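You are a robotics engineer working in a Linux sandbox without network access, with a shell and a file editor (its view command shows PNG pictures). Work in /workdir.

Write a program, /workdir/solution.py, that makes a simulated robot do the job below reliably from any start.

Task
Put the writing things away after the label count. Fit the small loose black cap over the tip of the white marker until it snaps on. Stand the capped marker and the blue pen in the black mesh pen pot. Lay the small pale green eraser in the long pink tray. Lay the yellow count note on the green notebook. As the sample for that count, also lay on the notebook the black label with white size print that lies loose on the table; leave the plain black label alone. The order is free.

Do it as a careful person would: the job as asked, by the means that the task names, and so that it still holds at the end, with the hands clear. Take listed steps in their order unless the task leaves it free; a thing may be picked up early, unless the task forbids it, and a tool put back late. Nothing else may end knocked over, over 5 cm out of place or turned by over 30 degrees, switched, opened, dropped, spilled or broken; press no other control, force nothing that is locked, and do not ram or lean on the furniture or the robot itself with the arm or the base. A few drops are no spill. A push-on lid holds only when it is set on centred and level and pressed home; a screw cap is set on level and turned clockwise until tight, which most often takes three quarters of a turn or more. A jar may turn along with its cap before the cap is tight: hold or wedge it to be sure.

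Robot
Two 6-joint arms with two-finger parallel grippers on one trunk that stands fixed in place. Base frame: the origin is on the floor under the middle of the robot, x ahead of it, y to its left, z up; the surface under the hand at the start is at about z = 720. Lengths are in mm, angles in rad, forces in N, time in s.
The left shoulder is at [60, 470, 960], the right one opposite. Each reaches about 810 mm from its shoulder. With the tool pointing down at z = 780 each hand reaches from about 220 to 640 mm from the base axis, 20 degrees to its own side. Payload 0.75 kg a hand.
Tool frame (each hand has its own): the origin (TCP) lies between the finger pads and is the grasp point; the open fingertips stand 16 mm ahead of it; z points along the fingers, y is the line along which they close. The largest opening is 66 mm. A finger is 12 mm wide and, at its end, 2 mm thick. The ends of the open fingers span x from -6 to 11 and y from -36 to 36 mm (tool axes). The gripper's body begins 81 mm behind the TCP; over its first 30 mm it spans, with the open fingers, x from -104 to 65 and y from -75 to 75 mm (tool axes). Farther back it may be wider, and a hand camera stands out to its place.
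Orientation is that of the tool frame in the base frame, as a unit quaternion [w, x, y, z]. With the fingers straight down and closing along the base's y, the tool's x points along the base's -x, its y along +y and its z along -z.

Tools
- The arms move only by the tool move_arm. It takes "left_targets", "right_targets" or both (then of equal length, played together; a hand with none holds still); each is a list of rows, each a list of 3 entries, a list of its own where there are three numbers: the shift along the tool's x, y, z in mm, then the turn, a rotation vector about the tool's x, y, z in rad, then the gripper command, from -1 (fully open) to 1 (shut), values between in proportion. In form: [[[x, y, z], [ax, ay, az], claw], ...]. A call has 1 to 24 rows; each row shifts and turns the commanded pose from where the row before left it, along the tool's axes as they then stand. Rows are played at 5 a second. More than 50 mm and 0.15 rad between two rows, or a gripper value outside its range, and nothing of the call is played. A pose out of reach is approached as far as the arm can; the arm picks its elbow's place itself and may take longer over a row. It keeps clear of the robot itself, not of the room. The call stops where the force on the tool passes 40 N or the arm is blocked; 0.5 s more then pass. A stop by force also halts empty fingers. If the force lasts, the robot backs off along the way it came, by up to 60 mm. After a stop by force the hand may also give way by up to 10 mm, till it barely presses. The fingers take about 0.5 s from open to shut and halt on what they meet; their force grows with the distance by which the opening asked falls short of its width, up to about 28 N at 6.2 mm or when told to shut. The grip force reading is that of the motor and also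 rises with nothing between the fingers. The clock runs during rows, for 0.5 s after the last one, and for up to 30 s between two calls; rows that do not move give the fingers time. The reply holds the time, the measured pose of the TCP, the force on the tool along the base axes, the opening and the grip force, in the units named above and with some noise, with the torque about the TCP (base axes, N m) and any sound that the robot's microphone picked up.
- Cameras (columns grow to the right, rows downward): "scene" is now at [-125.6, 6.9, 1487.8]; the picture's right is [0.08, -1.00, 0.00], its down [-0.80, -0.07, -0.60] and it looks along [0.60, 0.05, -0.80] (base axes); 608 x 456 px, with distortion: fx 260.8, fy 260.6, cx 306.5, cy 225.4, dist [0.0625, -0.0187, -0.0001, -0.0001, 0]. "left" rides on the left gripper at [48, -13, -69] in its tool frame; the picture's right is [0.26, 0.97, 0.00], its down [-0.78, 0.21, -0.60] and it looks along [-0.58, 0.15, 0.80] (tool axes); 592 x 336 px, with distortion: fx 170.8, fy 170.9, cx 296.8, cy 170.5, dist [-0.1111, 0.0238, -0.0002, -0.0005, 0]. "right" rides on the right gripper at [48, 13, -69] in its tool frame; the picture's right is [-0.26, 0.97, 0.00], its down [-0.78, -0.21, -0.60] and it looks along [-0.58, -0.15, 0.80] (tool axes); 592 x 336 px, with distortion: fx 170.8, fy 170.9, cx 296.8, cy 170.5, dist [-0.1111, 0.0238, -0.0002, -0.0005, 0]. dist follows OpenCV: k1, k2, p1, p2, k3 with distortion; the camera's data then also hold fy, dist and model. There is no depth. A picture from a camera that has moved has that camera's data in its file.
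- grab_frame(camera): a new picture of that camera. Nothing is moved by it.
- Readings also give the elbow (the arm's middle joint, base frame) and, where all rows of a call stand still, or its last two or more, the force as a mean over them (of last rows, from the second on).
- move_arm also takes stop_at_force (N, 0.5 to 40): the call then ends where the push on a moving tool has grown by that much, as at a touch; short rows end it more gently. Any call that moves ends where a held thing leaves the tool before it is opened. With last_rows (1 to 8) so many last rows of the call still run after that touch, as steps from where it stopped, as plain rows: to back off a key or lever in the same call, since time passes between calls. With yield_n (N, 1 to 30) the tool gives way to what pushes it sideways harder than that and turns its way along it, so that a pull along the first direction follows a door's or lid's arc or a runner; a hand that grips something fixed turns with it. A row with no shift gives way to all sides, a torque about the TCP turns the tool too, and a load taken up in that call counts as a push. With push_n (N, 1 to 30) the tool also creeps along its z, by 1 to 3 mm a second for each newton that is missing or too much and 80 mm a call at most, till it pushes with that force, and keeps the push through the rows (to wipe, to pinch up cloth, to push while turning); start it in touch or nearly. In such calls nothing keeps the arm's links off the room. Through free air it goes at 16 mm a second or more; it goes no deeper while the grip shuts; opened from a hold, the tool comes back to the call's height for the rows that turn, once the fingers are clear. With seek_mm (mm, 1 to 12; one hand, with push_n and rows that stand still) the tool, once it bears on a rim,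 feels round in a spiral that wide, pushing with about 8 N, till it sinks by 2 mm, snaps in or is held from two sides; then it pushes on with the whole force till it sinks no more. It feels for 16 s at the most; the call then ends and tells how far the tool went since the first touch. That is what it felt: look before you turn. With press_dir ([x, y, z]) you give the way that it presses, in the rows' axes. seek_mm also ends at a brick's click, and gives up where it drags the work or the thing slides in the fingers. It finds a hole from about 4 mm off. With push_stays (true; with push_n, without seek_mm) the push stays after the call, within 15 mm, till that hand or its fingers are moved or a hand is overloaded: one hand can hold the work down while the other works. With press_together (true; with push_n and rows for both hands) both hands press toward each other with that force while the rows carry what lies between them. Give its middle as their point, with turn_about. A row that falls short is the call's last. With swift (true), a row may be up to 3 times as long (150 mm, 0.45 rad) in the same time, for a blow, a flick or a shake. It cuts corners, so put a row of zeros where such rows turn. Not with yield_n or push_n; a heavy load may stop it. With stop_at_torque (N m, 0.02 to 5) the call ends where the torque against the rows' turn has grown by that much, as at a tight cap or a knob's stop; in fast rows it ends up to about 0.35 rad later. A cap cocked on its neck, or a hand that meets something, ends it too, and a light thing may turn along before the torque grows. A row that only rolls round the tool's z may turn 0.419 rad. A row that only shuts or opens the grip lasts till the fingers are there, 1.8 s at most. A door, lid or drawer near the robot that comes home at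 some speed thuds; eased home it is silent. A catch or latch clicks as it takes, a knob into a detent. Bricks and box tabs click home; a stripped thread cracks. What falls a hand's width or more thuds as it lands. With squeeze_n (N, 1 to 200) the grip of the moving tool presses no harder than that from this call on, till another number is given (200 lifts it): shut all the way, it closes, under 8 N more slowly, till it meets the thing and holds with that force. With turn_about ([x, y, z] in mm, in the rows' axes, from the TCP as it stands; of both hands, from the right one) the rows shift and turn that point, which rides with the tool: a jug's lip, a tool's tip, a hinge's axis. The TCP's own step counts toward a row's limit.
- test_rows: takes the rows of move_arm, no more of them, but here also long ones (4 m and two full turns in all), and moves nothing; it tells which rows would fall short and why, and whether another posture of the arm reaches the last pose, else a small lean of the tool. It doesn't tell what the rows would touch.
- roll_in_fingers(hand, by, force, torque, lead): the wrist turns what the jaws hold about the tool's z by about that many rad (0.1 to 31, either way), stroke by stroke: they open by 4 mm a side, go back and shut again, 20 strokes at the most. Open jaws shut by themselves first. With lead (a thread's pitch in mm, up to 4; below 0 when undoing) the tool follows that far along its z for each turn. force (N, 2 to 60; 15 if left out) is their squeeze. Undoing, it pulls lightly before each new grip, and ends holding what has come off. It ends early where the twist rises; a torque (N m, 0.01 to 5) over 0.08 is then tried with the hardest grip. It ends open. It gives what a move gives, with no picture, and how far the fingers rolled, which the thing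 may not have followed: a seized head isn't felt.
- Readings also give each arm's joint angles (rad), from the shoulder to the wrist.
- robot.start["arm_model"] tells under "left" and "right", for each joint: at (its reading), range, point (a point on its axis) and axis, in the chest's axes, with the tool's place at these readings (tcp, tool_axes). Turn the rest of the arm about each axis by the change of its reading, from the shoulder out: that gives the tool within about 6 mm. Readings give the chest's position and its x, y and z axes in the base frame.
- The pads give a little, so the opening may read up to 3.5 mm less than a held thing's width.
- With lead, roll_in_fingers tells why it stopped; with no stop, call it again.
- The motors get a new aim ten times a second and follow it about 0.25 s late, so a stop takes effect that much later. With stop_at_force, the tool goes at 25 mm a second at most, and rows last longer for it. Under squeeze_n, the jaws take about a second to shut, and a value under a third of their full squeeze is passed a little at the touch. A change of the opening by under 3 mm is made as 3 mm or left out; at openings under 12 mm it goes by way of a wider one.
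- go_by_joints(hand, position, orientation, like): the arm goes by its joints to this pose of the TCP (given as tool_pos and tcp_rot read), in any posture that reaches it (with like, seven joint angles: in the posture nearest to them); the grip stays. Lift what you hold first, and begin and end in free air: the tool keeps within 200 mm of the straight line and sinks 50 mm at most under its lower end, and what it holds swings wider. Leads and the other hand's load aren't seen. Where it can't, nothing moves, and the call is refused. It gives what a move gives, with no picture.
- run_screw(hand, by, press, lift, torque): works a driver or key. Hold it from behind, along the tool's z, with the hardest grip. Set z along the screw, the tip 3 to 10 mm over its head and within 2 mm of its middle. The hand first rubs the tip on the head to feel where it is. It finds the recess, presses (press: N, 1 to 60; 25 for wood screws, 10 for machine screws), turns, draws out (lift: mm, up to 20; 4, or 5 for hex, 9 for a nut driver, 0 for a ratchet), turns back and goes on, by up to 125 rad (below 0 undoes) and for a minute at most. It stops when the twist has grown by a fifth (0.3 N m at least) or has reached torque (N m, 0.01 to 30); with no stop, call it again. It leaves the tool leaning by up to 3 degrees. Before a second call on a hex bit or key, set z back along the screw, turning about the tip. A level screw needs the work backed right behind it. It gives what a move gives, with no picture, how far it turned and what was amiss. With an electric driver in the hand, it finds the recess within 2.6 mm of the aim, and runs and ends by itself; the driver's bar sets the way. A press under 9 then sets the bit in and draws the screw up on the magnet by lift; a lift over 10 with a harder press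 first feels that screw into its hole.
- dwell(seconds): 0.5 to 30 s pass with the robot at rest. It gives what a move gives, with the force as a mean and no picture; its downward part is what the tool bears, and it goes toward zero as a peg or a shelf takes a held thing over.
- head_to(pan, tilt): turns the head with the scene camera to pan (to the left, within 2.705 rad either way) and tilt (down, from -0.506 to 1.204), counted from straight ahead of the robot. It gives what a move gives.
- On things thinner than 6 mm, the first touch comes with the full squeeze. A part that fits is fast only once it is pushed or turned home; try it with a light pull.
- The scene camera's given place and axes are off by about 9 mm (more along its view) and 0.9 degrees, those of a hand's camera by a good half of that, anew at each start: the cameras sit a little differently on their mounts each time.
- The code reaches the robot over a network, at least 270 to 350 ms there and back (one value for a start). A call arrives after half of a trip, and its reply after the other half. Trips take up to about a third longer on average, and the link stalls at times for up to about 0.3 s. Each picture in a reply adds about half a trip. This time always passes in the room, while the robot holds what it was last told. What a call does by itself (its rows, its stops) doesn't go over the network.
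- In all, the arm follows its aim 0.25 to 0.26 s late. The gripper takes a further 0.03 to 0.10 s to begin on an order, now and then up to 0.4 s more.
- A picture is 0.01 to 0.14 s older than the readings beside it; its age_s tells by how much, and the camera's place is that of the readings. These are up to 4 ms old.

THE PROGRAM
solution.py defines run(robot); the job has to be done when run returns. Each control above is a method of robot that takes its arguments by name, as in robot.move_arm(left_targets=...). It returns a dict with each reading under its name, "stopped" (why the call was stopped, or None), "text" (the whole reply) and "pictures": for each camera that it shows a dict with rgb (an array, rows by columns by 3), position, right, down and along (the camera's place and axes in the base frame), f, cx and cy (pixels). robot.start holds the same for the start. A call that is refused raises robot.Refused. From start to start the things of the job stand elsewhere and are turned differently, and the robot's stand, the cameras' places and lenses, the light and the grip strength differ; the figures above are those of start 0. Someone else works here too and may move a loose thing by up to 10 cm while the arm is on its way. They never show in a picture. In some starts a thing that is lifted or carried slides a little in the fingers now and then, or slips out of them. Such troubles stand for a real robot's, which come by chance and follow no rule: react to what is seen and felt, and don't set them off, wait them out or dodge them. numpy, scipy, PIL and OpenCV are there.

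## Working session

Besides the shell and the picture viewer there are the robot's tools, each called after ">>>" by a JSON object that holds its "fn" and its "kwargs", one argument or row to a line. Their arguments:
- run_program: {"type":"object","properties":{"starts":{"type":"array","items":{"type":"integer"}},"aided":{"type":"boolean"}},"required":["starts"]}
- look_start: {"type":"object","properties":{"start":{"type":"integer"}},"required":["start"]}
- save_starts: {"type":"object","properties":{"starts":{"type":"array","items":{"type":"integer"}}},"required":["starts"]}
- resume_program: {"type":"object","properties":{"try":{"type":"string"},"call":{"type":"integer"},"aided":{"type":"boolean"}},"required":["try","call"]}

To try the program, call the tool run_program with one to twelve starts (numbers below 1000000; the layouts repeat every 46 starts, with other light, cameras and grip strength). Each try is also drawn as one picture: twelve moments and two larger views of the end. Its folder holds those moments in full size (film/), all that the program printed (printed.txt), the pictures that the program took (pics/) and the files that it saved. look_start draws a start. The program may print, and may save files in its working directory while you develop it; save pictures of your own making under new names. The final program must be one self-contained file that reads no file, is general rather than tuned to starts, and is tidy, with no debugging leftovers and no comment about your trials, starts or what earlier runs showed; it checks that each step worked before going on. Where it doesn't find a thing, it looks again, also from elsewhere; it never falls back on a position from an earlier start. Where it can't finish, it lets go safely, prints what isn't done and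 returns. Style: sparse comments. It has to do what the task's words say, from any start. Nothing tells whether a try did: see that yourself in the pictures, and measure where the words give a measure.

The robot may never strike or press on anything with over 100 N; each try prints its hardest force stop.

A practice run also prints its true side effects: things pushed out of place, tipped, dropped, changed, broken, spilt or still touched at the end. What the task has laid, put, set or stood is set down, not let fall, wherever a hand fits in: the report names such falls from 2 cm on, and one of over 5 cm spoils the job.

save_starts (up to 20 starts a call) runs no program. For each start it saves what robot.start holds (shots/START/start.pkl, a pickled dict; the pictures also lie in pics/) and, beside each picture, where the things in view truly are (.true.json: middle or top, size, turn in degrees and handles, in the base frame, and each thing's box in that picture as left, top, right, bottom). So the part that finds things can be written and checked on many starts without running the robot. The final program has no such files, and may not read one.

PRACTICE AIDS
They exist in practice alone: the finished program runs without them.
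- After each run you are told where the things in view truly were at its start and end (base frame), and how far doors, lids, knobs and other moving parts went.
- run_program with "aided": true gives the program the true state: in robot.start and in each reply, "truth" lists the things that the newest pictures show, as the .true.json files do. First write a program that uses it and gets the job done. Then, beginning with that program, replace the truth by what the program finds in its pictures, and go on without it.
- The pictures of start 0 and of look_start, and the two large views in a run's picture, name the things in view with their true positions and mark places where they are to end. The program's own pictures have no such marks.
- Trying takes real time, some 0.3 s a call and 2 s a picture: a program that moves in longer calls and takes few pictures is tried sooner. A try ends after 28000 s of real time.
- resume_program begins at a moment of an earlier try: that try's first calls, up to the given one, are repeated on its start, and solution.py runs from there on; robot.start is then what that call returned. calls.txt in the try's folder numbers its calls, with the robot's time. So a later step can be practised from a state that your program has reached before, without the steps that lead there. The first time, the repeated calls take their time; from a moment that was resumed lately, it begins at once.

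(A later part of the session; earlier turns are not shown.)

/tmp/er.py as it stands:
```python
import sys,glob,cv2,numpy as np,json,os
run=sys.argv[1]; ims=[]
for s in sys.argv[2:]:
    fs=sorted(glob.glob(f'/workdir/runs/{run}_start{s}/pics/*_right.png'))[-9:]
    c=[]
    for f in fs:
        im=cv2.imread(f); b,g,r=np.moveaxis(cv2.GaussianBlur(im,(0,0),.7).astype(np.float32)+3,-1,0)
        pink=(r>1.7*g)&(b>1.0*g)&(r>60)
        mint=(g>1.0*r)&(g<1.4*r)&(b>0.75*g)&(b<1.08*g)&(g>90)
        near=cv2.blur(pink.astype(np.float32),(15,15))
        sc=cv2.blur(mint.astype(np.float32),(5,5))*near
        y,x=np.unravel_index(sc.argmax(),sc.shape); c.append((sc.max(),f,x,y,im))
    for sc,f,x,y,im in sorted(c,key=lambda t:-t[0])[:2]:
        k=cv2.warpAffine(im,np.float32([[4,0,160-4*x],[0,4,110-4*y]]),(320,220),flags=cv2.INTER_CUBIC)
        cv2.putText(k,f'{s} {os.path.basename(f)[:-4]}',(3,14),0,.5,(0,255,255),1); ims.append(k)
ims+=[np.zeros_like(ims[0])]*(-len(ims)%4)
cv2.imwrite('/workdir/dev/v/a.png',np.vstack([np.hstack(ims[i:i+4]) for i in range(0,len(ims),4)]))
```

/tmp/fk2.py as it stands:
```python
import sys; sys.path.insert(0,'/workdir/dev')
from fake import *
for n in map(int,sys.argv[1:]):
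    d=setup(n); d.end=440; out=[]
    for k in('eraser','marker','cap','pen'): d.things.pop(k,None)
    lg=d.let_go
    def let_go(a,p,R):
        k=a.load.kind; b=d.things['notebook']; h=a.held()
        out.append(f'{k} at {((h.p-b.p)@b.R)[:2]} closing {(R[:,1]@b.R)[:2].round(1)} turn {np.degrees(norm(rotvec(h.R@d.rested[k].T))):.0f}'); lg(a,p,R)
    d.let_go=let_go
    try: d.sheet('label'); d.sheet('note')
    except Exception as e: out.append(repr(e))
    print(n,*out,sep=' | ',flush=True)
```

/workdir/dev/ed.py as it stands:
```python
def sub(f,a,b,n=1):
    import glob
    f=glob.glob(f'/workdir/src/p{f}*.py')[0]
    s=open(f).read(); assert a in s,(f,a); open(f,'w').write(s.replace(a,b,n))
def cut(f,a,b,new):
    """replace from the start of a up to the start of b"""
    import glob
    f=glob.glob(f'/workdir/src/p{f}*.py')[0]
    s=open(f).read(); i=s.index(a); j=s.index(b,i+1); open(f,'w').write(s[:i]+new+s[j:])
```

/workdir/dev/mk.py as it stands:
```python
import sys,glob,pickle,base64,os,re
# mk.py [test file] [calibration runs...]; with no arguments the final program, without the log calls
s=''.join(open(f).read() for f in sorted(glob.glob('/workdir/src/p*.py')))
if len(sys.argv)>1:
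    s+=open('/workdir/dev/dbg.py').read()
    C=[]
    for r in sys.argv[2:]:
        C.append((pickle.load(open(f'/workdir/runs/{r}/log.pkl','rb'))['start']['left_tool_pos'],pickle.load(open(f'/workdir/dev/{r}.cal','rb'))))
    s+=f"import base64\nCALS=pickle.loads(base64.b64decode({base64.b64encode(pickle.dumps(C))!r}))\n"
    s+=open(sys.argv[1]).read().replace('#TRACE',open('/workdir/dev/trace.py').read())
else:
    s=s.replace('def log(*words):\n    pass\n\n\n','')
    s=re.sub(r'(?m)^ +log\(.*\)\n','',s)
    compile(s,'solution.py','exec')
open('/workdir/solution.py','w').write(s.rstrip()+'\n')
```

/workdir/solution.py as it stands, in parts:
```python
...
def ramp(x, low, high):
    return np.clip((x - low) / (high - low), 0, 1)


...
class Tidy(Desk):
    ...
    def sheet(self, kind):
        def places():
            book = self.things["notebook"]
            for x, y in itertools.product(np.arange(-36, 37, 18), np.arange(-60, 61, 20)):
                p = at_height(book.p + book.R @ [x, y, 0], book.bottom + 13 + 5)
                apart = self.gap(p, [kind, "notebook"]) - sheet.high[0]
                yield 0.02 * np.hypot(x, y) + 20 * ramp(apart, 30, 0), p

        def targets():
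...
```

```bash
cd /workdir; python3 - <<'EOF'
import sys; sys.path.insert(0,'/workdir/dev')
from ed import *
sub(6,'''                yield 0.02 * np.hypot(x, y) + 20 * ramp(apart, 30, 0), p
''','''                inside = (book.high - abs((p + spring - book.p) @ book.R))[:, :2].min() - sheet.high[0]
                yield 0.02 * np.hypot(x, y) + 20 * ramp(apart, 25, 0) + 20 * ramp(inside, 12, -12), p
''')
EOF
cd dev; (OMP_NUM_THREADS=1 timeout 100 python3 /tmp/fk2.py $(seq 0 19) > /tmp/fa.txt 2>&1 &); OMP_NUM_THREADS=1 timeout 100 python3 /tmp/fk2.py $(seq 20 39) > /tmp/fb.txt 2>&1; sleep 4; cat /tmp/fa.txt /tmp/fb.txt; OMP_NUM_THREADS=1 python3 fake.py 0 8 | cut -c1-250; cd ..; python3 dev/mk.py; diff keep/final_040.py solution.py; awk 'length>120' solution.py
```

```text
0 | label at [-0.  0.] closing [ 1.  -0.1] turn 0 | note at [ -0. -60.] closing [ 1.  -0.1] turn 0
1 | label at [-0. -0.] closing [-0.9  0.5] turn 0 | note at [ 0. 60.] closing [-1. -0.] turn 30
2 | label at [0. 0.] closing [ 0.5 -0.9] turn 0 | note at [ -0. -60.] closing [-1.  0.] turn 30
3 | label at [0. 0.] closing [-0. -1.] turn 0 | note at [ -0. -60.] closing [ 1. -0.] turn 0
4 | label at [ 0. 20.] closing [-0.2  1. ] turn 0 | note at [36. 40.] closing [-0.2  1. ] turn 90
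5 | label at [0. 0.] closing [-0.1  1. ] turn 0 | note at [-0. 60.] closing [1.  0.1] turn 0
6 | label at [0. 0.] closing [ 1.  -0.1] turn 0 | note at [ -0. -60.] closing [ 1.  -0.1] turn 0
7 | label at [0. 0.] closing [ 0.8 -0.5] turn 0 | note at [ -0. -60.] closing [ 1.  -0.1] turn 30
8 | label at [0. 0.] closing [-0.2  1. ] turn 0 | note at [  0. -60.] closing [-1.   0.3] turn 60
9 | label at [0. 0.] closing [-0.7  0.7] turn 0 | note at [ 0. 60.] closing [-1.   0.3] turn 120
10 | label at [ 0. -0.] closing [ 0.2 -1. ] turn 0 | note at [  0. -60.] closing [ 1.  -0.3] turn 60
11 | label at [-0.  0.] closing [1.  0.2] turn 0 | note at [ -0. -60.] closing [1.  0.2] turn 0
12 | label at [ 0. -0.] closing [-0.7 -0.7] turn 0 | note at [-0. 60.] closing [-1.  -0.2] turn 30
13 | label at [-0.  0.] closing [0.6 0.8] turn 0 | note at [ -0. -60.] closing [ 1.  -0.2] turn 60
14 | label at [-0.  0.] closing [-0.5  0.8] turn 0 | note at [-0. 60.] closing [-1. -0.] turn 30
15 | label at [ 0. -0.] closing [ 0.9 -0.4] turn 0 | note at [ -0. -60.] closing [1.  0.1] turn 30
16 | label at [ 0. -0.] closing [0.8 0.5] turn 0 | note at [  0. -60.] closing [1.  0.1] turn 30
17 | label at [0. 0.] closing [0.1 1. ] turn 0 | note at [-0. 60.] closing [-1.   0.1] turn 90
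18 | label at [ 0. -0.] closing [-0.7 -0.8] turn 0 | note at [ -0. -60.] closing [-1.   0.2] turn 60
19 | label at [-0.  0.] closing [1.  0.2] turn 0 | note at [-0. 60.] closing [-1.  -0.2] turn 90
20 | label at [-0.  0.] closing [-1.  -0.2] turn 0 | note at [  0. -60.] closing [-1.  -0.2] turn 0
21 | label at [ 0. -0.] closing [0.4 0.9] turn 0 | note at [ 0. 60.] closing [1.  0.1] turn 60
22 | label at [-0.  0.] closing [ 1.  -0.3] turn 0 | note at [ -0. -60.] closing [ 1.  -0.3] turn 0
23 | label at [-0.  0.] closing [-0.8 -0.6] turn 0 | note at [ -0. -60.] closing [-1.  -0.1] turn 30
24 | label at [ 0. -0.] closing [-1.   0.1] turn 0 | note at [  0. -60.] closing [-1.   0.1] turn 0
25 | label at [-0. -0.] closing [-0.9  0.5] turn 0 | note at [  0. -60.] closing [-1.  0.] turn 30
26 | label at [-0. -0.] closing [ 0.2 -1. ] turn 0 | note at [-0. 60.] closing [1.  0.2] turn 90
27 | label at [ 0. -0.] closing [-0.6 -0.8] turn 0 | note at [ 0. 60.] closing [-1.   0.1] turn 60
28 | label at [-0. -0.] closing [ 0.9 -0.4] turn 0 | note at [  0. -60.] closing [1.  0.1] turn 30
29 | label at [-0.  0.] closing [-0.9 -0.4] turn 0 | note at [  0. -60.] closing [-1.   0.1] turn 60
30 | label at [0. 0.] closing [ 1.  -0.2] turn 0 | note at [ -0. -60.] closing [ 1.  -0.2] turn 0
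31 | label at [0. 0.] closing [-0. -1.] turn 0 | note at [ -0. -60.] closing [ 1. -0.] turn 90
32 | label at [-0. -0.] closing [-0.9  0.5] turn 0 | note at [ -0. -60.] closing [-1. -0.] turn 30
33 | label at [0. 0.] closing [-0.8  0.6] turn 0 | note at [ -0. -60.] closing [-1.   0.2] turn 30
34 | label at [0. 0.] closing [-0.9 -0.5] turn 0 | note at [  0. -60.] closing [-1.  0.] turn 30
35 | label at [-0.  0.] closing [0.9 0.4] turn 0 | note at [  0. -60.] closing [ 1.  -0.1] turn 30
36 | label at [-0.  0.] closing [1.  0.2] turn 0 | note at [ -0. -60.] closing [1.  0.2] turn 0
37 | label at [0. 0.] closing [0.9 0.5] turn 0 | note at [  0. -60.] closing [1. 0.] turn 60
38 | label at [ 0. -0.] closing [-1.  0.] turn 0 | note at [-0. 60.] closing [-1.  0.] turn 90
39 | label at [-0. -0.] closing [-0.7 -0.7] turn 0 | note at [-0. 60.] closing [-1.  -0.2] turn 30
0 r:eras(p0 r0 s0 g32) eras! slide l:labe(p0 r0 s90 g32) labe! r:mark(p-10 r0 s0 g31) lay-r l:mark(p-10 r0 s0 g25) r:cap(p0 r0 s0 g48) capp! l:pen(p0 r0 s0 g32) pen! slide l:note(p0 r0 s90 g32) note!  [107, 1068] 6
label: there is no way to slide the label
8 r:eras(p-10 r0 s0 g18) eras! slide r:mark(p-10 r0 s0 g31) lay-r l:mark(p0 r0 s0 g27) r:cap(p-8 r0 s0 g20) capp! l:pen(p10 r0 s0 g23) pen! slide l:note(p0 r0 s90 g32) note! slide l:labe(p0 r0 s90 g31) labe!  [115, 1111] 7
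1194a1195
>         sample = self.things["label"] if "label" in self.done else None
1215a1217,1219
>         if sample and "note" in self.done and self.things["note"].distance(sample.p) < 8:  # the note hides it
>             self.things["label"] = sample
>             self.done.add("label")
1654,1655c1658,1660
<         def places():
<             book = self.things["notebook"]
---
>         def places(closing=0 * Z):
>             """A bowed sheet may spring along the fingers' line as it is let go."""
>             book, spring = self.things["notebook"], np.outer((-1.5, 0, 1.5), sheet.high[0] * closing)
1658,1659c1663,1665
<                 apart = self.gap(p, [kind, "notebook"]) - sheet.high[0]
<                 yield 0.02 * np.hypot(x, y) + 20 * ramp(apart, 30, 0), p
---
>                 apart = self.gap(p + spring, [kind, "notebook"]).min() - sheet.high[0]
>                 inside = (book.high - abs((p + spring - book.p) @ book.R))[:, :2].min() - sheet.high[0]
>                 yield 0.02 * np.hypot(x, y) + 20 * ramp(apart, 25, 0) + 20 * ramp(inside, 12, -12), p
1662,1663c1668,1671
<             for (cost, p), turn in itertools.product(places(), ROUND):
<                 yield cost + 1 - np.cos(turn), self.left.load.at(p, rot(turn * Z) @ self.rested[kind])
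---
>             for turn in ROUND:
>                 R = rot(turn * Z) @ self.rested[kind]
>                 for cost, p in places(R @ self.left.load.R[1]):
>                     yield cost + 1 - np.cos(turn), self.left.load.at(p, R)
```

```bash
cd /workdir; cp solution.py keep/final_041.py; rm -rf keep/src_041; cp -r src keep/src_041
```

```text
(no output)
```

>>> {"fn": "run_program", "kwargs": {
  "starts": [6001,6006,6011,6016,6021]
}}

```text
start 6001: the program ran to its end; ended at 1252 s after 520 calls; force stops 0; side effects: none; picture: runs/041_start6001/film.png
truly, at the start (base frame, mm): marker pen middle [464.0, -51.0, 727.0], turned -90.0 degrees; pen pot top [415.0, -271.0, 724.0], turned 71.0 degrees; pen middle [307.0, -52.0, 725.0], turned 157.0 degrees; eraser middle [374.0, -360.0, 723.0], turned -81.0 degrees; pen tray top [526.0, -335.0, 724.0], turned -90.0 degrees; count note middle [500.0, -40.0, 720.0], its own corners [[471.0, -27.0, 721.0], [486.0, -68.0, 720.0], [529.0, -53.0, 721.0], [515.0, -12.0, 721.0]], 100% lying open; notebook middle [358.0, 293.0, 726.0], turned -44.0 degrees; lone size label middle [460.0, -150.0, 721.0], its own corners [[446.0, -148.0, 721.0], [451.0, -161.0, 721.0], [474.0, -152.0, 721.0], [469.0, -139.0, 721.0]], 100% lying open; pen pot middle [415.0, -271.0, 769.0], turned 71.0 degrees; long pink tray middle [526.0, -335.0, 725.0], turned -90.0 degrees; marker cap middle [339.0, -180.0, 736.0], turned -90.0 degrees; filled mailing bag middle [620.0, -513.0, 765.0]; xxxl size label middle [592.0, 82.0, 728.0], its own corners [[598.0, 94.0, 730.0], [586.0, 94.0, 725.0], [585.0, 70.0, 726.0], [598.0, 70.0, 733.0]], 100% lying open; xxxl size label middle [598.0, 74.0, 729.0], its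 own corners [[594.0, 87.0, 727.0], [607.0, 85.0, 731.0], [603.0, 61.0, 731.0], [590.0, 63.0, 728.0]], 100% lying open; xxxl size label middle [600.0, 114.0, 729.0], its own corners [[609.0, 124.0, 730.0], [595.0, 127.0, 729.0], [591.0, 103.0, 728.0], [604.0, 101.0, 730.0]], 100% lying open; xxxl size label middle [611.0, 107.0, 732.0], its own corners [[598.0, 105.0, 733.0], [607.0, 94.0, 734.0], [625.0, 110.0, 730.0], [615.0, 121.0, 731.0]], 100% lying open
truly, at the end (base frame, mm): marker pen middle [416.0, -248.0, 788.0], turned 69.0 degrees; pen pot top [415.0, -270.0, 724.0], turned 70.0 degrees; pen middle [417.0, -295.0, 794.0], turned 94.0 degrees; eraser middle [533.0, -175.0, 727.0], turned -90.0 degrees; pen tray top [526.0, -335.0, 724.0], turned -90.0 degrees; count note middle [361.0, 295.0, 734.0], its own corners [[334.0, 311.0, 735.0], [343.0, 268.0, 735.0], [388.0, 278.0, 733.0], [379.0, 321.0, 733.0]], 100% lying open; notebook middle [358.0, 293.0, 726.0], turned -44.0 degrees; lone size label middle [446.0, 304.0, 734.0], its own corners [[441.0, 291.0, 734.0], [433.0, 302.0, 734.0], [451.0, 317.0, 734.0], [460.0, 306.0, 734.0]], 100% lying open; marker cap middle [416.0, -236.0, 844.0], turned -18.0 degrees; pen pot middle [415.0, -270.0, 769.0], turned 70.0 degrees; long pink tray middle [526.0, -335.0, 725.0], turned -90.0 degrees; filled mailing bag middle [620.0, -513.0, 765.0]
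label: there is no way to slide the label
Everything is put away.

start 6006: the program ran to its end; ended at 1037 s after 450 calls; force stops 0; side effects: none; picture: runs/041_start6006/film.png
truly, at the start (base frame, mm): marker pen middle [414.0, -1.0, 727.0], turned -90.0 degrees; pen pot top [272.0, -273.0, 724.0], turned 115.0 degrees; pen middle [226.0, 5.0, 725.0], turned -72.0 degrees; eraser middle [399.0, -319.0, 723.0], turned 35.0 degrees; pen tray top [475.0, -285.0, 724.0], turned -90.0 degrees; count note middle [450.0, 10.0, 720.0], its own corners [[421.0, 23.0, 721.0], [436.0, -18.0, 720.0], [479.0, -3.0, 721.0], [465.0, 38.0, 721.0]], 100% lying open; notebook middle [344.0, 204.0, 726.0], turned 101.0 degrees; lone size label middle [410.0, -100.0, 721.0], its own corners [[396.0, -98.0, 721.0], [401.0, -111.0, 721.0], [424.0, -102.0, 721.0], [419.0, -89.0, 721.0]], 100% lying open; pen pot middle [272.0, -273.0, 769.0], turned 115.0 degrees; xxxl size label middle [542.0, 132.0, 728.0], its own corners [[548.0, 144.0, 730.0], [536.0, 143.0, 725.0], [535.0, 120.0, 726.0], [548.0, 120.0, 733.0]], 100% lying open; xxxl size label middle [548.0, 124.0, 729.0], its own corners [[544.0, 137.0, 727.0], [557.0, 135.0, 731.0], [553.0, 111.0, 731.0], [540.0, 113.0, 728.0]], 100% lying open; long pink tray middle [475.0, -285.0, 725.0], turned -90.0 degrees; xxxl size label middle [550.0, 164.0, 729.0], its own corners [[559.0, 174.0, 730.0], [545.0, 177.0, 729.0], [541.0, 153.0, 728.0], [554.0, 151.0, 730.0]], 100% lying open; xxxl size label middle [561.0, 157.0, 732.0], its own corners [[548.0, 155.0, 733.0], [557.0, 144.0, 734.0], [575.0, 160.0, 730.0], [565.0, 171.0, 731.0]], 100% lying open; xxxl size label middle [569.0, 107.0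, 730.0], its own corners [[580.0, 116.0, 730.0], [582.0, 103.0, 730.0], [559.0, 98.0, 729.0], [556.0, 112.0, 731.0]], 100% lying open; xxxl size label middle [567.0, 144.0, 729.0], its own corners [[574.0, 133.0, 728.0], [580.0, 145.0, 728.0], [559.0, 155.0, 730.0], [553.0, 143.0, 731.0]], 100% lying open
truly, at the end (base frame, mm): marker pen middle [294.0, -272.0, 788.0], turned -13.0 degrees; pen pot top [272.0, -273.0, 724.0], turned 115.0 degrees; pen middle [252.0, -258.0, 793.0], turned -32.0 degrees; pen tray top [475.0, -285.0, 724.0], turned -90.0 degrees; count note middle [285.0, 197.0, 733.0], its own corners [[273.0, 168.0, 733.0], [314.0, 184.0, 734.0], [297.0, 227.0, 733.0], [256.0, 210.0, 733.0]], 100% lying open; notebook middle [344.0, 204.0, 726.0], turned 101.0 degrees; lone size label middle [347.0, 208.0, 734.0], its own corners [[334.0, 210.0, 734.0], [339.0, 197.0, 734.0], [361.0, 207.0, 734.0], [356.0, 219.0, 734.0]], 100% lying open; marker cap middle [308.0, -271.0, 843.0], turned 65.0 degrees; pen pot middle [272.0, -273.0, 769.0], turned 115.0 degrees; count slip middle [400.0, -650.0, 720.0], its own corners [[388.0, -642.0, 721.0], [394.0, -663.0, 721.0], [411.0, -659.0, 721.0], [406.0, -637.0, 721.0]], 100% lying open; filled mailing bag middle [570.0, -463.0, 765.0]; long pink tray middle [475.0, -285.0, 725.0], turned -90.0 degrees
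Everything is put away.

start 6011: the program ran to its end; ended at 1067 s after 452 calls; force stops 0; side effects: none; picture: runs/041_start6011/film.png
truly, at the start (base frame, mm): marker pen middle [464.0, -1.0, 727.0], turned -90.0 degrees; pen pot top [308.0, -218.0, 724.0], turned 178.0 degrees; pen middle [338.0, 57.0, 725.0], turned -10.0 degrees; eraser middle [330.0, -357.0, 723.0], turned 92.0 degrees; pen tray top [525.0, -285.0, 724.0], turned -90.0 degrees; count note middle [500.0, 10.0, 720.0], its own corners [[471.0, 23.0, 721.0], [486.0, -18.0, 720.0], [529.0, -3.0, 721.0], [515.0, 38.0, 721.0]], 100% lying open; notebook middle [355.0, 244.0, 726.0], turned 111.0 degrees; lone size label middle [460.0, -100.0, 721.0], its own corners [[446.0, -98.0, 721.0], [451.0, -111.0, 721.0], [474.0, -102.0, 721.0], [469.0, -89.0, 721.0]], 100% lying open; pen pot middle [308.0, -218.0, 769.0], turned 178.0 degrees; marker cap middle [339.0, -130.0, 736.0], turned -90.0 degrees; long pink tray middle [525.0, -285.0, 725.0], turned -90.0 degrees; tape tag middle [583.0, -90.0, 721.0], turned -72.0 degrees; filled mailing bag middle [620.0, -463.0, 765.0]; xxxl size label middle [592.0, 132.0, 728.0], its own corners [[598.0, 144.0, 730.0], [586.0, 143.0, 725.0], [585.0, 120.0, 726.0], [598.0, 120.0, 733.0]], 100% lying open; xxxl size label middle [600.0, 164.0, 729.0], its own corners [[609.0, 174.0, 730.0], [595.0, 177.0, 729.0], [591.0, 153.0, 728.0], [604.0, 151.0, 730.0]], 100% lying open; xxxl size label middle [597.0, 193.0, 727.0], its own corners [[603.0, 206.0, 725.0], [589.0, 204.0, 725.0], [592.0, 180.0, 727.0], [606.0, 182.0, 728.0]], 100% lying open
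truly, at the end (base frame, mm): marker pen middle [291.0, -206.0, 788.0], turned 136.0 degrees; pen pot top [310.0, -219.0, 724.0], turned 179.0 degrees; pen middle [331.0, -229.0, 792.0], turned 151.0 degrees; pen tray top [525.0, -285.0, 724.0], turned -90.0 degrees; count note middle [407.0, 267.0, 734.0], its own corners [[396.0, 237.0, 733.0], [436.0, 254.0, 733.0], [419.0, 296.0, 733.0], [378.0, 280.0, 733.0]], 100% lying open; notebook middle [355.0, 244.0, 726.0], turned 111.0 degrees; lone size label middle [351.0, 245.0, 734.0], its own corners [[338.0, 248.0, 734.0], [342.0, 235.0, 734.0], [365.0, 242.0, 734.0], [361.0, 255.0, 734.0]], 100% lying open; marker cap middle [278.0, -200.0, 843.0], turned -173.0 degrees; pen pot middle [310.0, -219.0, 769.0], turned 179.0 degrees; count slip middle [450.0, -650.0, 720.0], its own corners [[438.0, -642.0, 721.0], [444.0, -663.0, 721.0], [461.0, -659.0, 721.0], [456.0, -637.0, 721.0]], 100% lying open; long pink tray middle [525.0, -285.0, 725.0], turned -90.0 degrees; filled mailing bag middle [620.0, -463.0, 765.0]
Everything is put away.

start 6016: the program ran to its end; ended at 1353 s after 566 calls; force stops 0; side effects: none; picture: runs/041_start6016/film.png
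truly, at the start (base frame, mm): marker pen middle [414.0, -1.0, 727.0], turned -90.0 degrees; pen pot top [364.0, -231.0, 724.0], turned -125.0 degrees; pen middle [224.0, -23.0, 725.0], turned 142.0 degrees; eraser middle [278.0, -294.0, 723.0], turned 63.0 degrees; pen tray top [475.0, -285.0, 724.0], turned -90.0 degrees; count note middle [450.0, 10.0, 720.0], its own corners [[421.0, 23.0, 721.0], [436.0, -18.0, 720.0], [479.0, -3.0, 721.0], [465.0, 38.0, 721.0]], 100% lying open; notebook middle [350.0, 361.0, 726.0], turned 11.0 degrees; lone size label middle [410.0, -100.0, 721.0], its own corners [[396.0, -98.0, 721.0], [401.0, -111.0, 721.0], [424.0, -102.0, 721.0], [419.0, -89.0, 721.0]], 100% lying open; pen pot middle [364.0, -231.0, 769.0], turned -125.0 degrees; xxxl size label middle [542.0, 132.0, 728.0], its own corners [[548.0, 144.0, 730.0], [536.0, 143.0, 725.0], [535.0, 120.0, 726.0], [548.0, 120.0, 733.0]], 100% lying open; xxxl size label middle [548.0, 124.0, 729.0], its own corners [[544.0, 137.0, 727.0], [557.0, 135.0, 731.0], [553.0, 111.0, 731.0], [540.0, 113.0, 728.0]], 100% lying open; marker cap middle [289.0, -130.0, 736.0], turned -90.0 degrees; xxxl size label middle [550.0, 164.0, 729.0], its own corners [[559.0, 174.0, 730.0], [545.0, 177.0, 729.0], [541.0, 153.0, 728.0], [554.0, 151.0, 730.0]], 100% lying open; xxxl size label middle [569.0, 107.0, 730.0], its own corners [[580.0, 116.0, 730.0], [582.0, 103.0, 730.0], [559.0, 98.0, 729.0], [556.0, 112.0, 731.0]], 100% lying open; xxxl size label middle [561.0, 157.0, 732.0], its own corners [[548.0, 155.0, 733.0], [557.0, 144.0, 734.0], [575.0, 160.0, 730.0], [565.0, 171.0, 731.0]], 100% lying open; xxxl size label middle [555.0, 186.0, 730.0], its own corners [[559.0, 172.0,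 731.0], [568.0, 182.0, 733.0], [552.0, 199.0, 728.0], [542.0, 189.0, 728.0]], 100% lying open
truly, at the end (base frame, mm): marker pen middle [367.0, -211.0, 788.0], turned 77.0 degrees; pen pot top [366.0, -234.0, 724.0], turned -125.0 degrees; pen middle [379.0, -252.0, 792.0], turned 120.0 degrees; eraser middle [479.0, -160.0, 727.0], turned -90.0 degrees; pen tray top [475.0, -285.0, 724.0], turned -90.0 degrees; count note middle [364.0, 304.0, 734.0], its own corners [[339.0, 323.0, 735.0], [345.0, 280.0, 735.0], [390.0, 286.0, 733.0], [384.0, 329.0, 733.0]], 100% lying open; notebook middle [350.0, 361.0, 726.0], turned 11.0 degrees; lone size label middle [357.0, 365.0, 734.0], its own corners [[343.0, 367.0, 734.0], [349.0, 354.0, 734.0], [371.0, 364.0, 734.0], [365.0, 376.0, 734.0]], 100% lying open; marker cap middle [367.0, -198.0, 843.0], turned 168.0 degrees; pen pot middle [366.0, -234.0, 769.0], turned -125.0 degrees; count slip middle [400.0, -650.0, 720.0], its own corners [[388.0, -642.0, 721.0], [394.0, -663.0, 721.0], [411.0, -659.0, 721.0], [406.0, -637.0, 721.0]], 100% lying open; filled mailing bag middle [570.0, -463.0, 765.0]; long pink tray middle [475.0, -285.0, 725.0], turned -90.0 degrees
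pen: the pen isn't where it was
note: the note isn't seen where it was put
Everything is put away.

start 6021: the program ran to its end; ended at 1164 s after 497 calls; force stops 0; side effects: none; picture: runs/041_start6021/film.png
truly, at the start (base frame, mm): marker pen middle [414.0, -1.0, 727.0], turned -90.0 degrees; pen pot top [359.0, -218.0, 724.0], turned -131.0 degrees; pen middle [329.0, -41.0, 725.0], turned -9.0 degrees; eraser middle [371.0, -305.0, 723.0], turned -125.0 degrees; pen tray top [476.0, -285.0, 724.0], turned -90.0 degrees; count note middle [450.0, 10.0, 720.0], its own corners [[421.0, 23.0, 721.0], [436.0, -18.0, 720.0], [479.0, -3.0, 721.0], [465.0, 38.0, 721.0]], 100% lying open; notebook middle [316.0, 308.0, 726.0], turned 155.0 degrees; lone size label middle [410.0, -100.0, 721.0], its own corners [[396.0, -98.0, 721.0], [401.0, -111.0, 721.0], [424.0, -102.0, 721.0], [419.0, -89.0, 721.0]], 100% lying open; pen pot middle [359.0, -218.0, 769.0], turned -131.0 degrees; long pink tray middle [476.0, -285.0, 725.0], turned -90.0 degrees; filled mailing bag middle [570.0, -463.0, 765.0]; marker cap middle [289.0, -130.0, 736.0], turned -90.0 degrees; tape tag middle [533.0, -90.0, 721.0], turned -72.0 degrees; xxxl size label middle [542.0, 132.0, 728.0], its own corners [[548.0, 144.0, 730.0], [536.0, 144.0, 725.0], [535.0, 120.0, 726.0], [548.0, 120.0, 733.0]], 100% lying open; xxxl size label middle [548.0, 124.0, 729.0], its own corners [[544.0, 137.0, 727.0], [557.0, 135.0, 731.0], [553.0, 111.0, 731.0], [540.0, 113.0, 728.0]], 100% lying open; xxxl size label middle [556.0, 115.0, 727.0], its own corners [[565.0, 126.0, 728.0], [552.0, 128.0, 726.0], [547.0, 105.0, 726.0], [560.0, 102.0, 727.0]], 100% lying open
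truly, at the end (base frame, mm): marker pen middle [372.0, -236.0, 788.0], turned -43.0 degrees; pen pot top [359.0, -218.0, 724.0], turned -131.0 degrees; pen middle [352.0, -196.0, 793.0], turned -54.0 degrees; eraser middle [475.0, -200.0, 727.0], turned 90.0 degrees; pen tray top [475.0, -285.0, 724.0], turned -90.0 degrees; count note middle [310.0, 308.0, 734.0], its own corners [[281.0, 321.0, 733.0], [296.0, 280.0, 733.0], [339.0, 295.0, 733.0], [324.0, 337.0, 733.0]], 100% lying open; notebook middle [316.0, 308.0, 726.0], turned 155.0 degrees; lone size label middle [372.0, 346.0, 734.0], its own corners [[364.0, 335.0, 734.0], [378.0, 334.0, 734.0], [380.0, 358.0, 734.0], [366.0, 359.0, 734.0]], 100% lying open; marker cap middle [379.0, -245.0, 844.0], turned -172.0 degrees; pen pot middle [359.0, -218.0, 769.0], turned -131.0 degrees; count slip middle [400.0, -650.0, 720.0], its own corners [[389.0, -642.0, 721.0], [394.0, -663.0, 721.0], [411.0, -658.0, 721.0], [406.0, -637.0, 721.0]], 100% lying open; filled mailing bag middle [570.0, -463.0, 765.0]; long pink tray middle [475.0, -285.0, 725.0], turned -90.0 degrees
label: there is no way to slide the label
Everything is put away.
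```

```bash
cd /workdir; cmp solution.py keep/final_041.py && echo same; python3 /tmp/er.py 041 6006 6011; ls -la dev/v/a.png; python3 -m py_compile solution.py && echo compiled; wc -l solution.py; grep -nE "open\(|pickle|truth|\.json|imwrite|np\.load|np\.save" solution.py | head
```

```text
same
-rw-r--r-- 1 agent agent 270503 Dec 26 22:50 dev/v/a.png
compiled
2030 solution.py
```

View /workdir/dev/v/a.png

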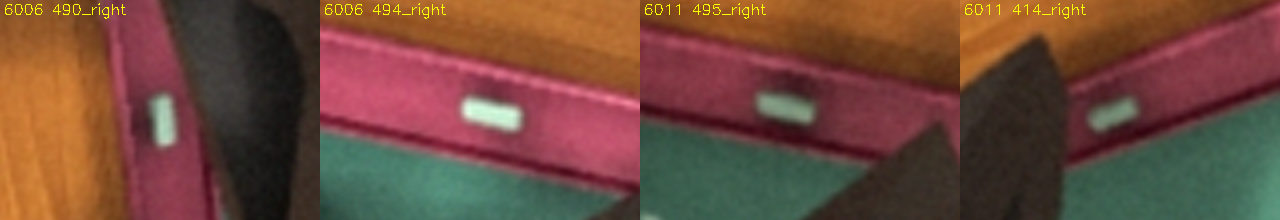

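```bash
cd /workdir; cat /tmp/er.py; ls; ls tries 2>/dev/null | tail -20
```

```text
import sys,glob,cv2,numpy as np,json,os
run=sys.argv[1]; ims=[]
for s in sys.argv[2:]:
    fs=sorted(glob.glob(f'/workdir/runs/{run}_start{s}/pics/*_right.png'))[-9:]
    c=[]
    for f in fs:
        im=cv2.imread(f); b,g,r=np.moveaxis(cv2.GaussianBlur(im,(0,0),.7).astype(np.float32)+3,-1,0)
        pink=(r>1.7*g)&(b>1.0*g)&(r>60)
        mint=(g>1.0*r)&(g<1.4*r)&(b>0.75*g)&(b<1.08*g)&(g>90)
        near=cv2.blur(pink.astype(np.float32),(15,15))
        sc=cv2.blur(mint.astype(np.float32),(5,5))*near
        y,x=np.unravel_index(sc.argmax(),sc.shape); c.append((sc.max(),f,x,y,im))
    for sc,f,x,y,im in sorted(c,key=lambda t:-t[0])[:2]:
        k=cv2.warpAffine(im,np.float32([[4,0,160-4*x],[0,4,110-4*y]]),(320,220),flags=cv2.INTER_CUBIC)
        cv2.putText(k,f'{s} {os.path.basename(f)[:-4]}',(3,14),0,.5,(0,255,255),1); ims.append(k)
ims+=[np.zeros_like(ims[0])]*(-len(ims)%4)
cv2.imwrite('/workdir/dev/v/a.png',np.vstack([np.hstack(ims[i:i+4]) for i in range(0,len(ims),4)]))
__pycache__
dev
keep
pics
runs
shots
solution.py
src
start0
```

```bash
cd /workdir; ls runs/041_start6001 runs/041_start6001/film; for s in 6001 6006 6011 6016 6021; do echo "== $s"; cat runs/041_start$s/printed.txt | tail -12; done; ls runs/041_start6001/pics | tail -12; python3 /tmp/er.py 041 6001 6016 6021
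```

```text
runs/041_start6001:
calls.txt
film
film.png
pics
printed.txt
solution.py

runs/041_start6001/film:
00_0s.png
01_43s.png
02_83s.png
03_169s.png
04_241s.png
05_336s.png
06_466s.png
07_628s.png
08_794s.png
09_973s.png
10_1138s.png
11_1252s.png
== 6001
label: there is no way to slide the label
Everything is put away.
== 6006
Everything is put away.
== 6011
Everything is put away.
== 6016
pen: the pen isn't where it was
note: the note isn't seen where it was put
Everything is put away.
== 6021
label: there is no way to slide the label
Everything is put away.
556_right.json
556_right.png
558_right.json
558_right.png
562_right.json
562_right.png
564_right.json
564_right.png
566_right.json
566_right.png
568_right.json
568_right.png
```

View /workdir/dev/v/a.png

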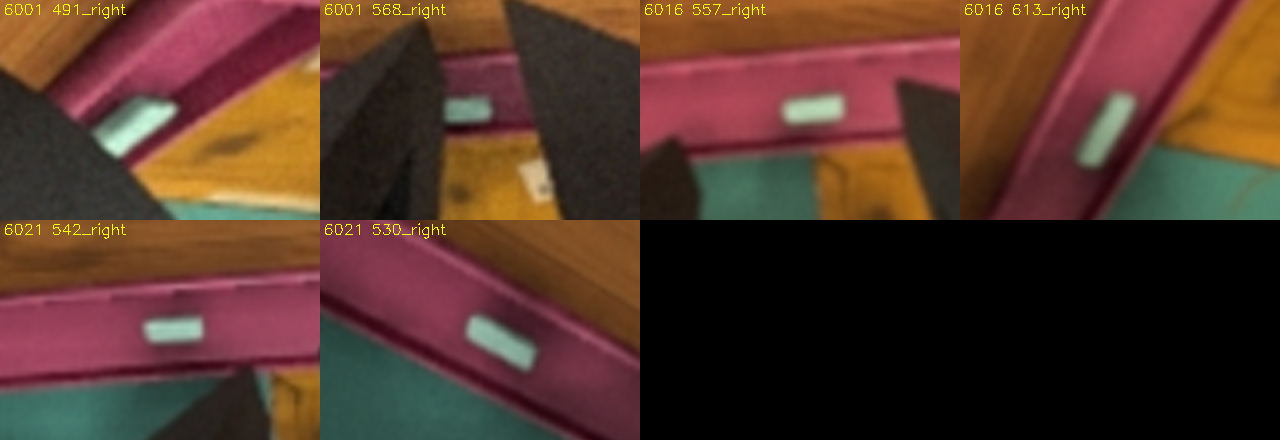

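```bash
cd /workdir; python3 - <<'E'
import cv2,numpy as np
ims=[cv2.imread(f'runs/041_start6001/pics/{n}_right.png') for n in (562,564,566,568)]
cv2.imwrite('dev/v/b.png',np.vstack([np.hstack(ims[:2]),np.hstack(ims[2:])]))
E
```

```text
(no output)
```

View /workdir/dev/v/b.png

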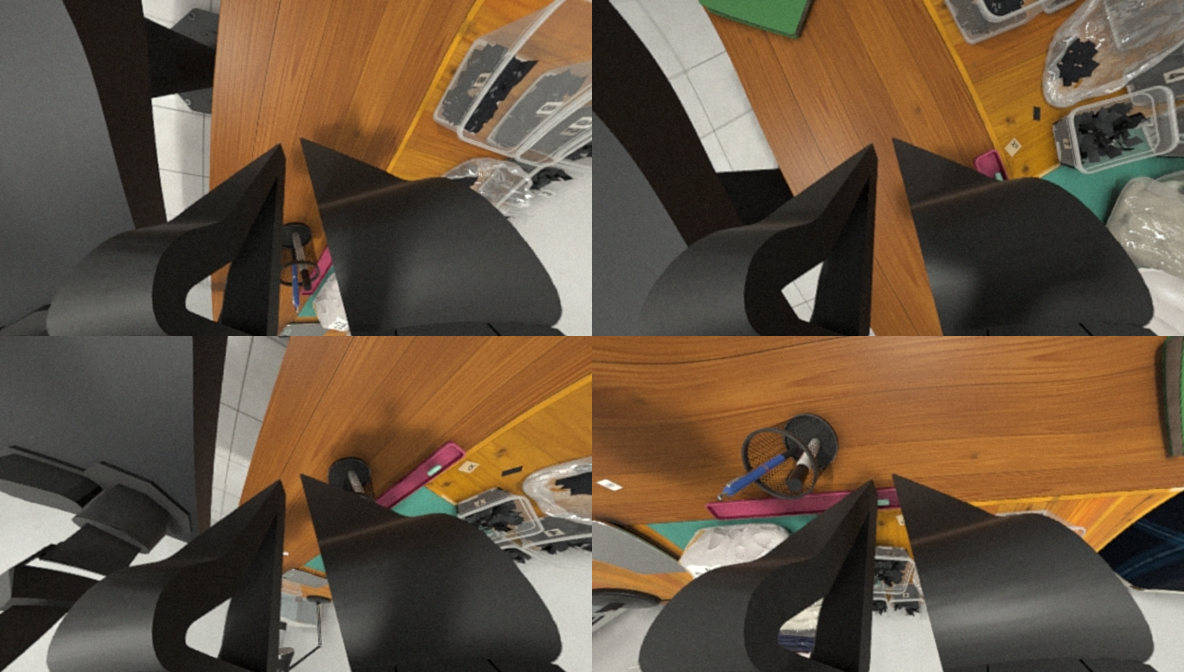

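```bash
cd /workdir; python3 - <<'E'
import cv2,numpy as np,glob
out=[]
for f in sorted(glob.glob('runs/041_start6001/pics/*.png'))[::-1]:
    im=cv2.imread(f); b,g,r=np.moveaxis(im.astype(np.float32)+3,-1,0)
    m=((g>1.45*r)&(g>1.45*b)&(g>50)).astype(np.uint8)
    n,l,st,c=cv2.connectedComponentsWithStats(m)
    if n<2: continue
    k=1+st[1:,4].argmax()
    if st[k,4]<(6000 if 'scene' not in f else 700): continue
    x,y=c[k]; s=min(8,420/max(st[k,2],st[k,3]))
    t=cv2.warpAffine(im,np.float32([[s,0,250-s*x],[0,s,230-s*y]]),(500,460),flags=cv2.INTER_CUBIC)
    cv2.putText(t,f.split('/')[-1],(3,14),0,.5,(0,255,255),1); out.append(t)
    if len(out)==3: break
cv2.imwrite('dev/v/b.png',np.hstack(out))
E
```

```text
(no output)
```

View /workdir/dev/v/b.png

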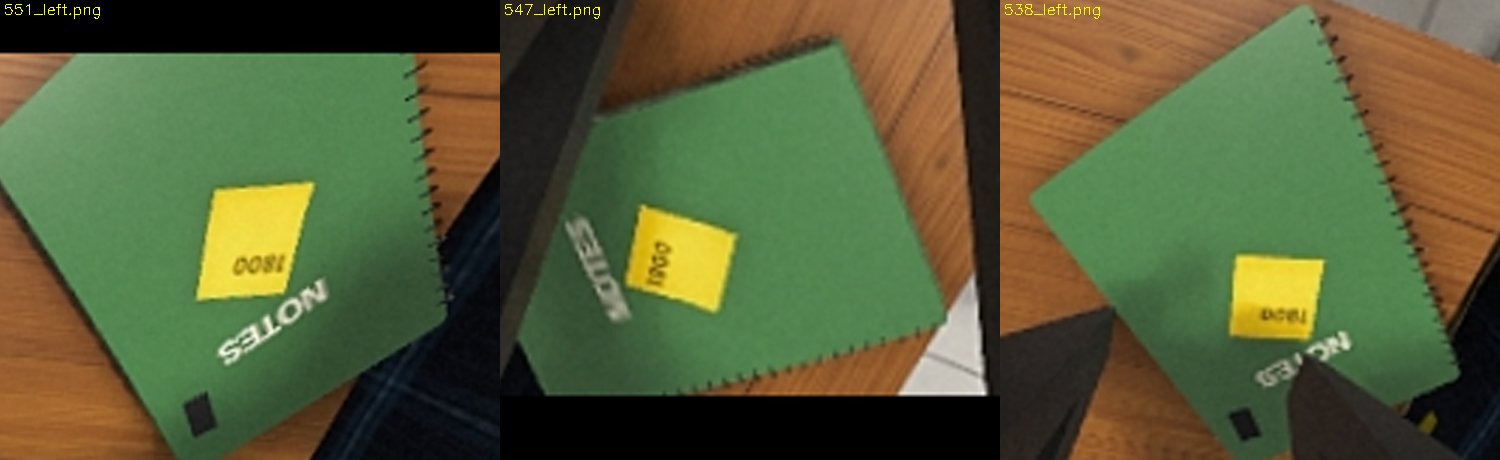

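View /workdir/runs/041_start6001/film/11_1252s.png

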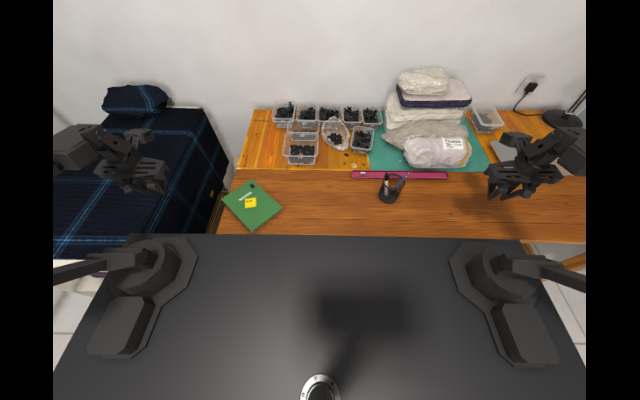

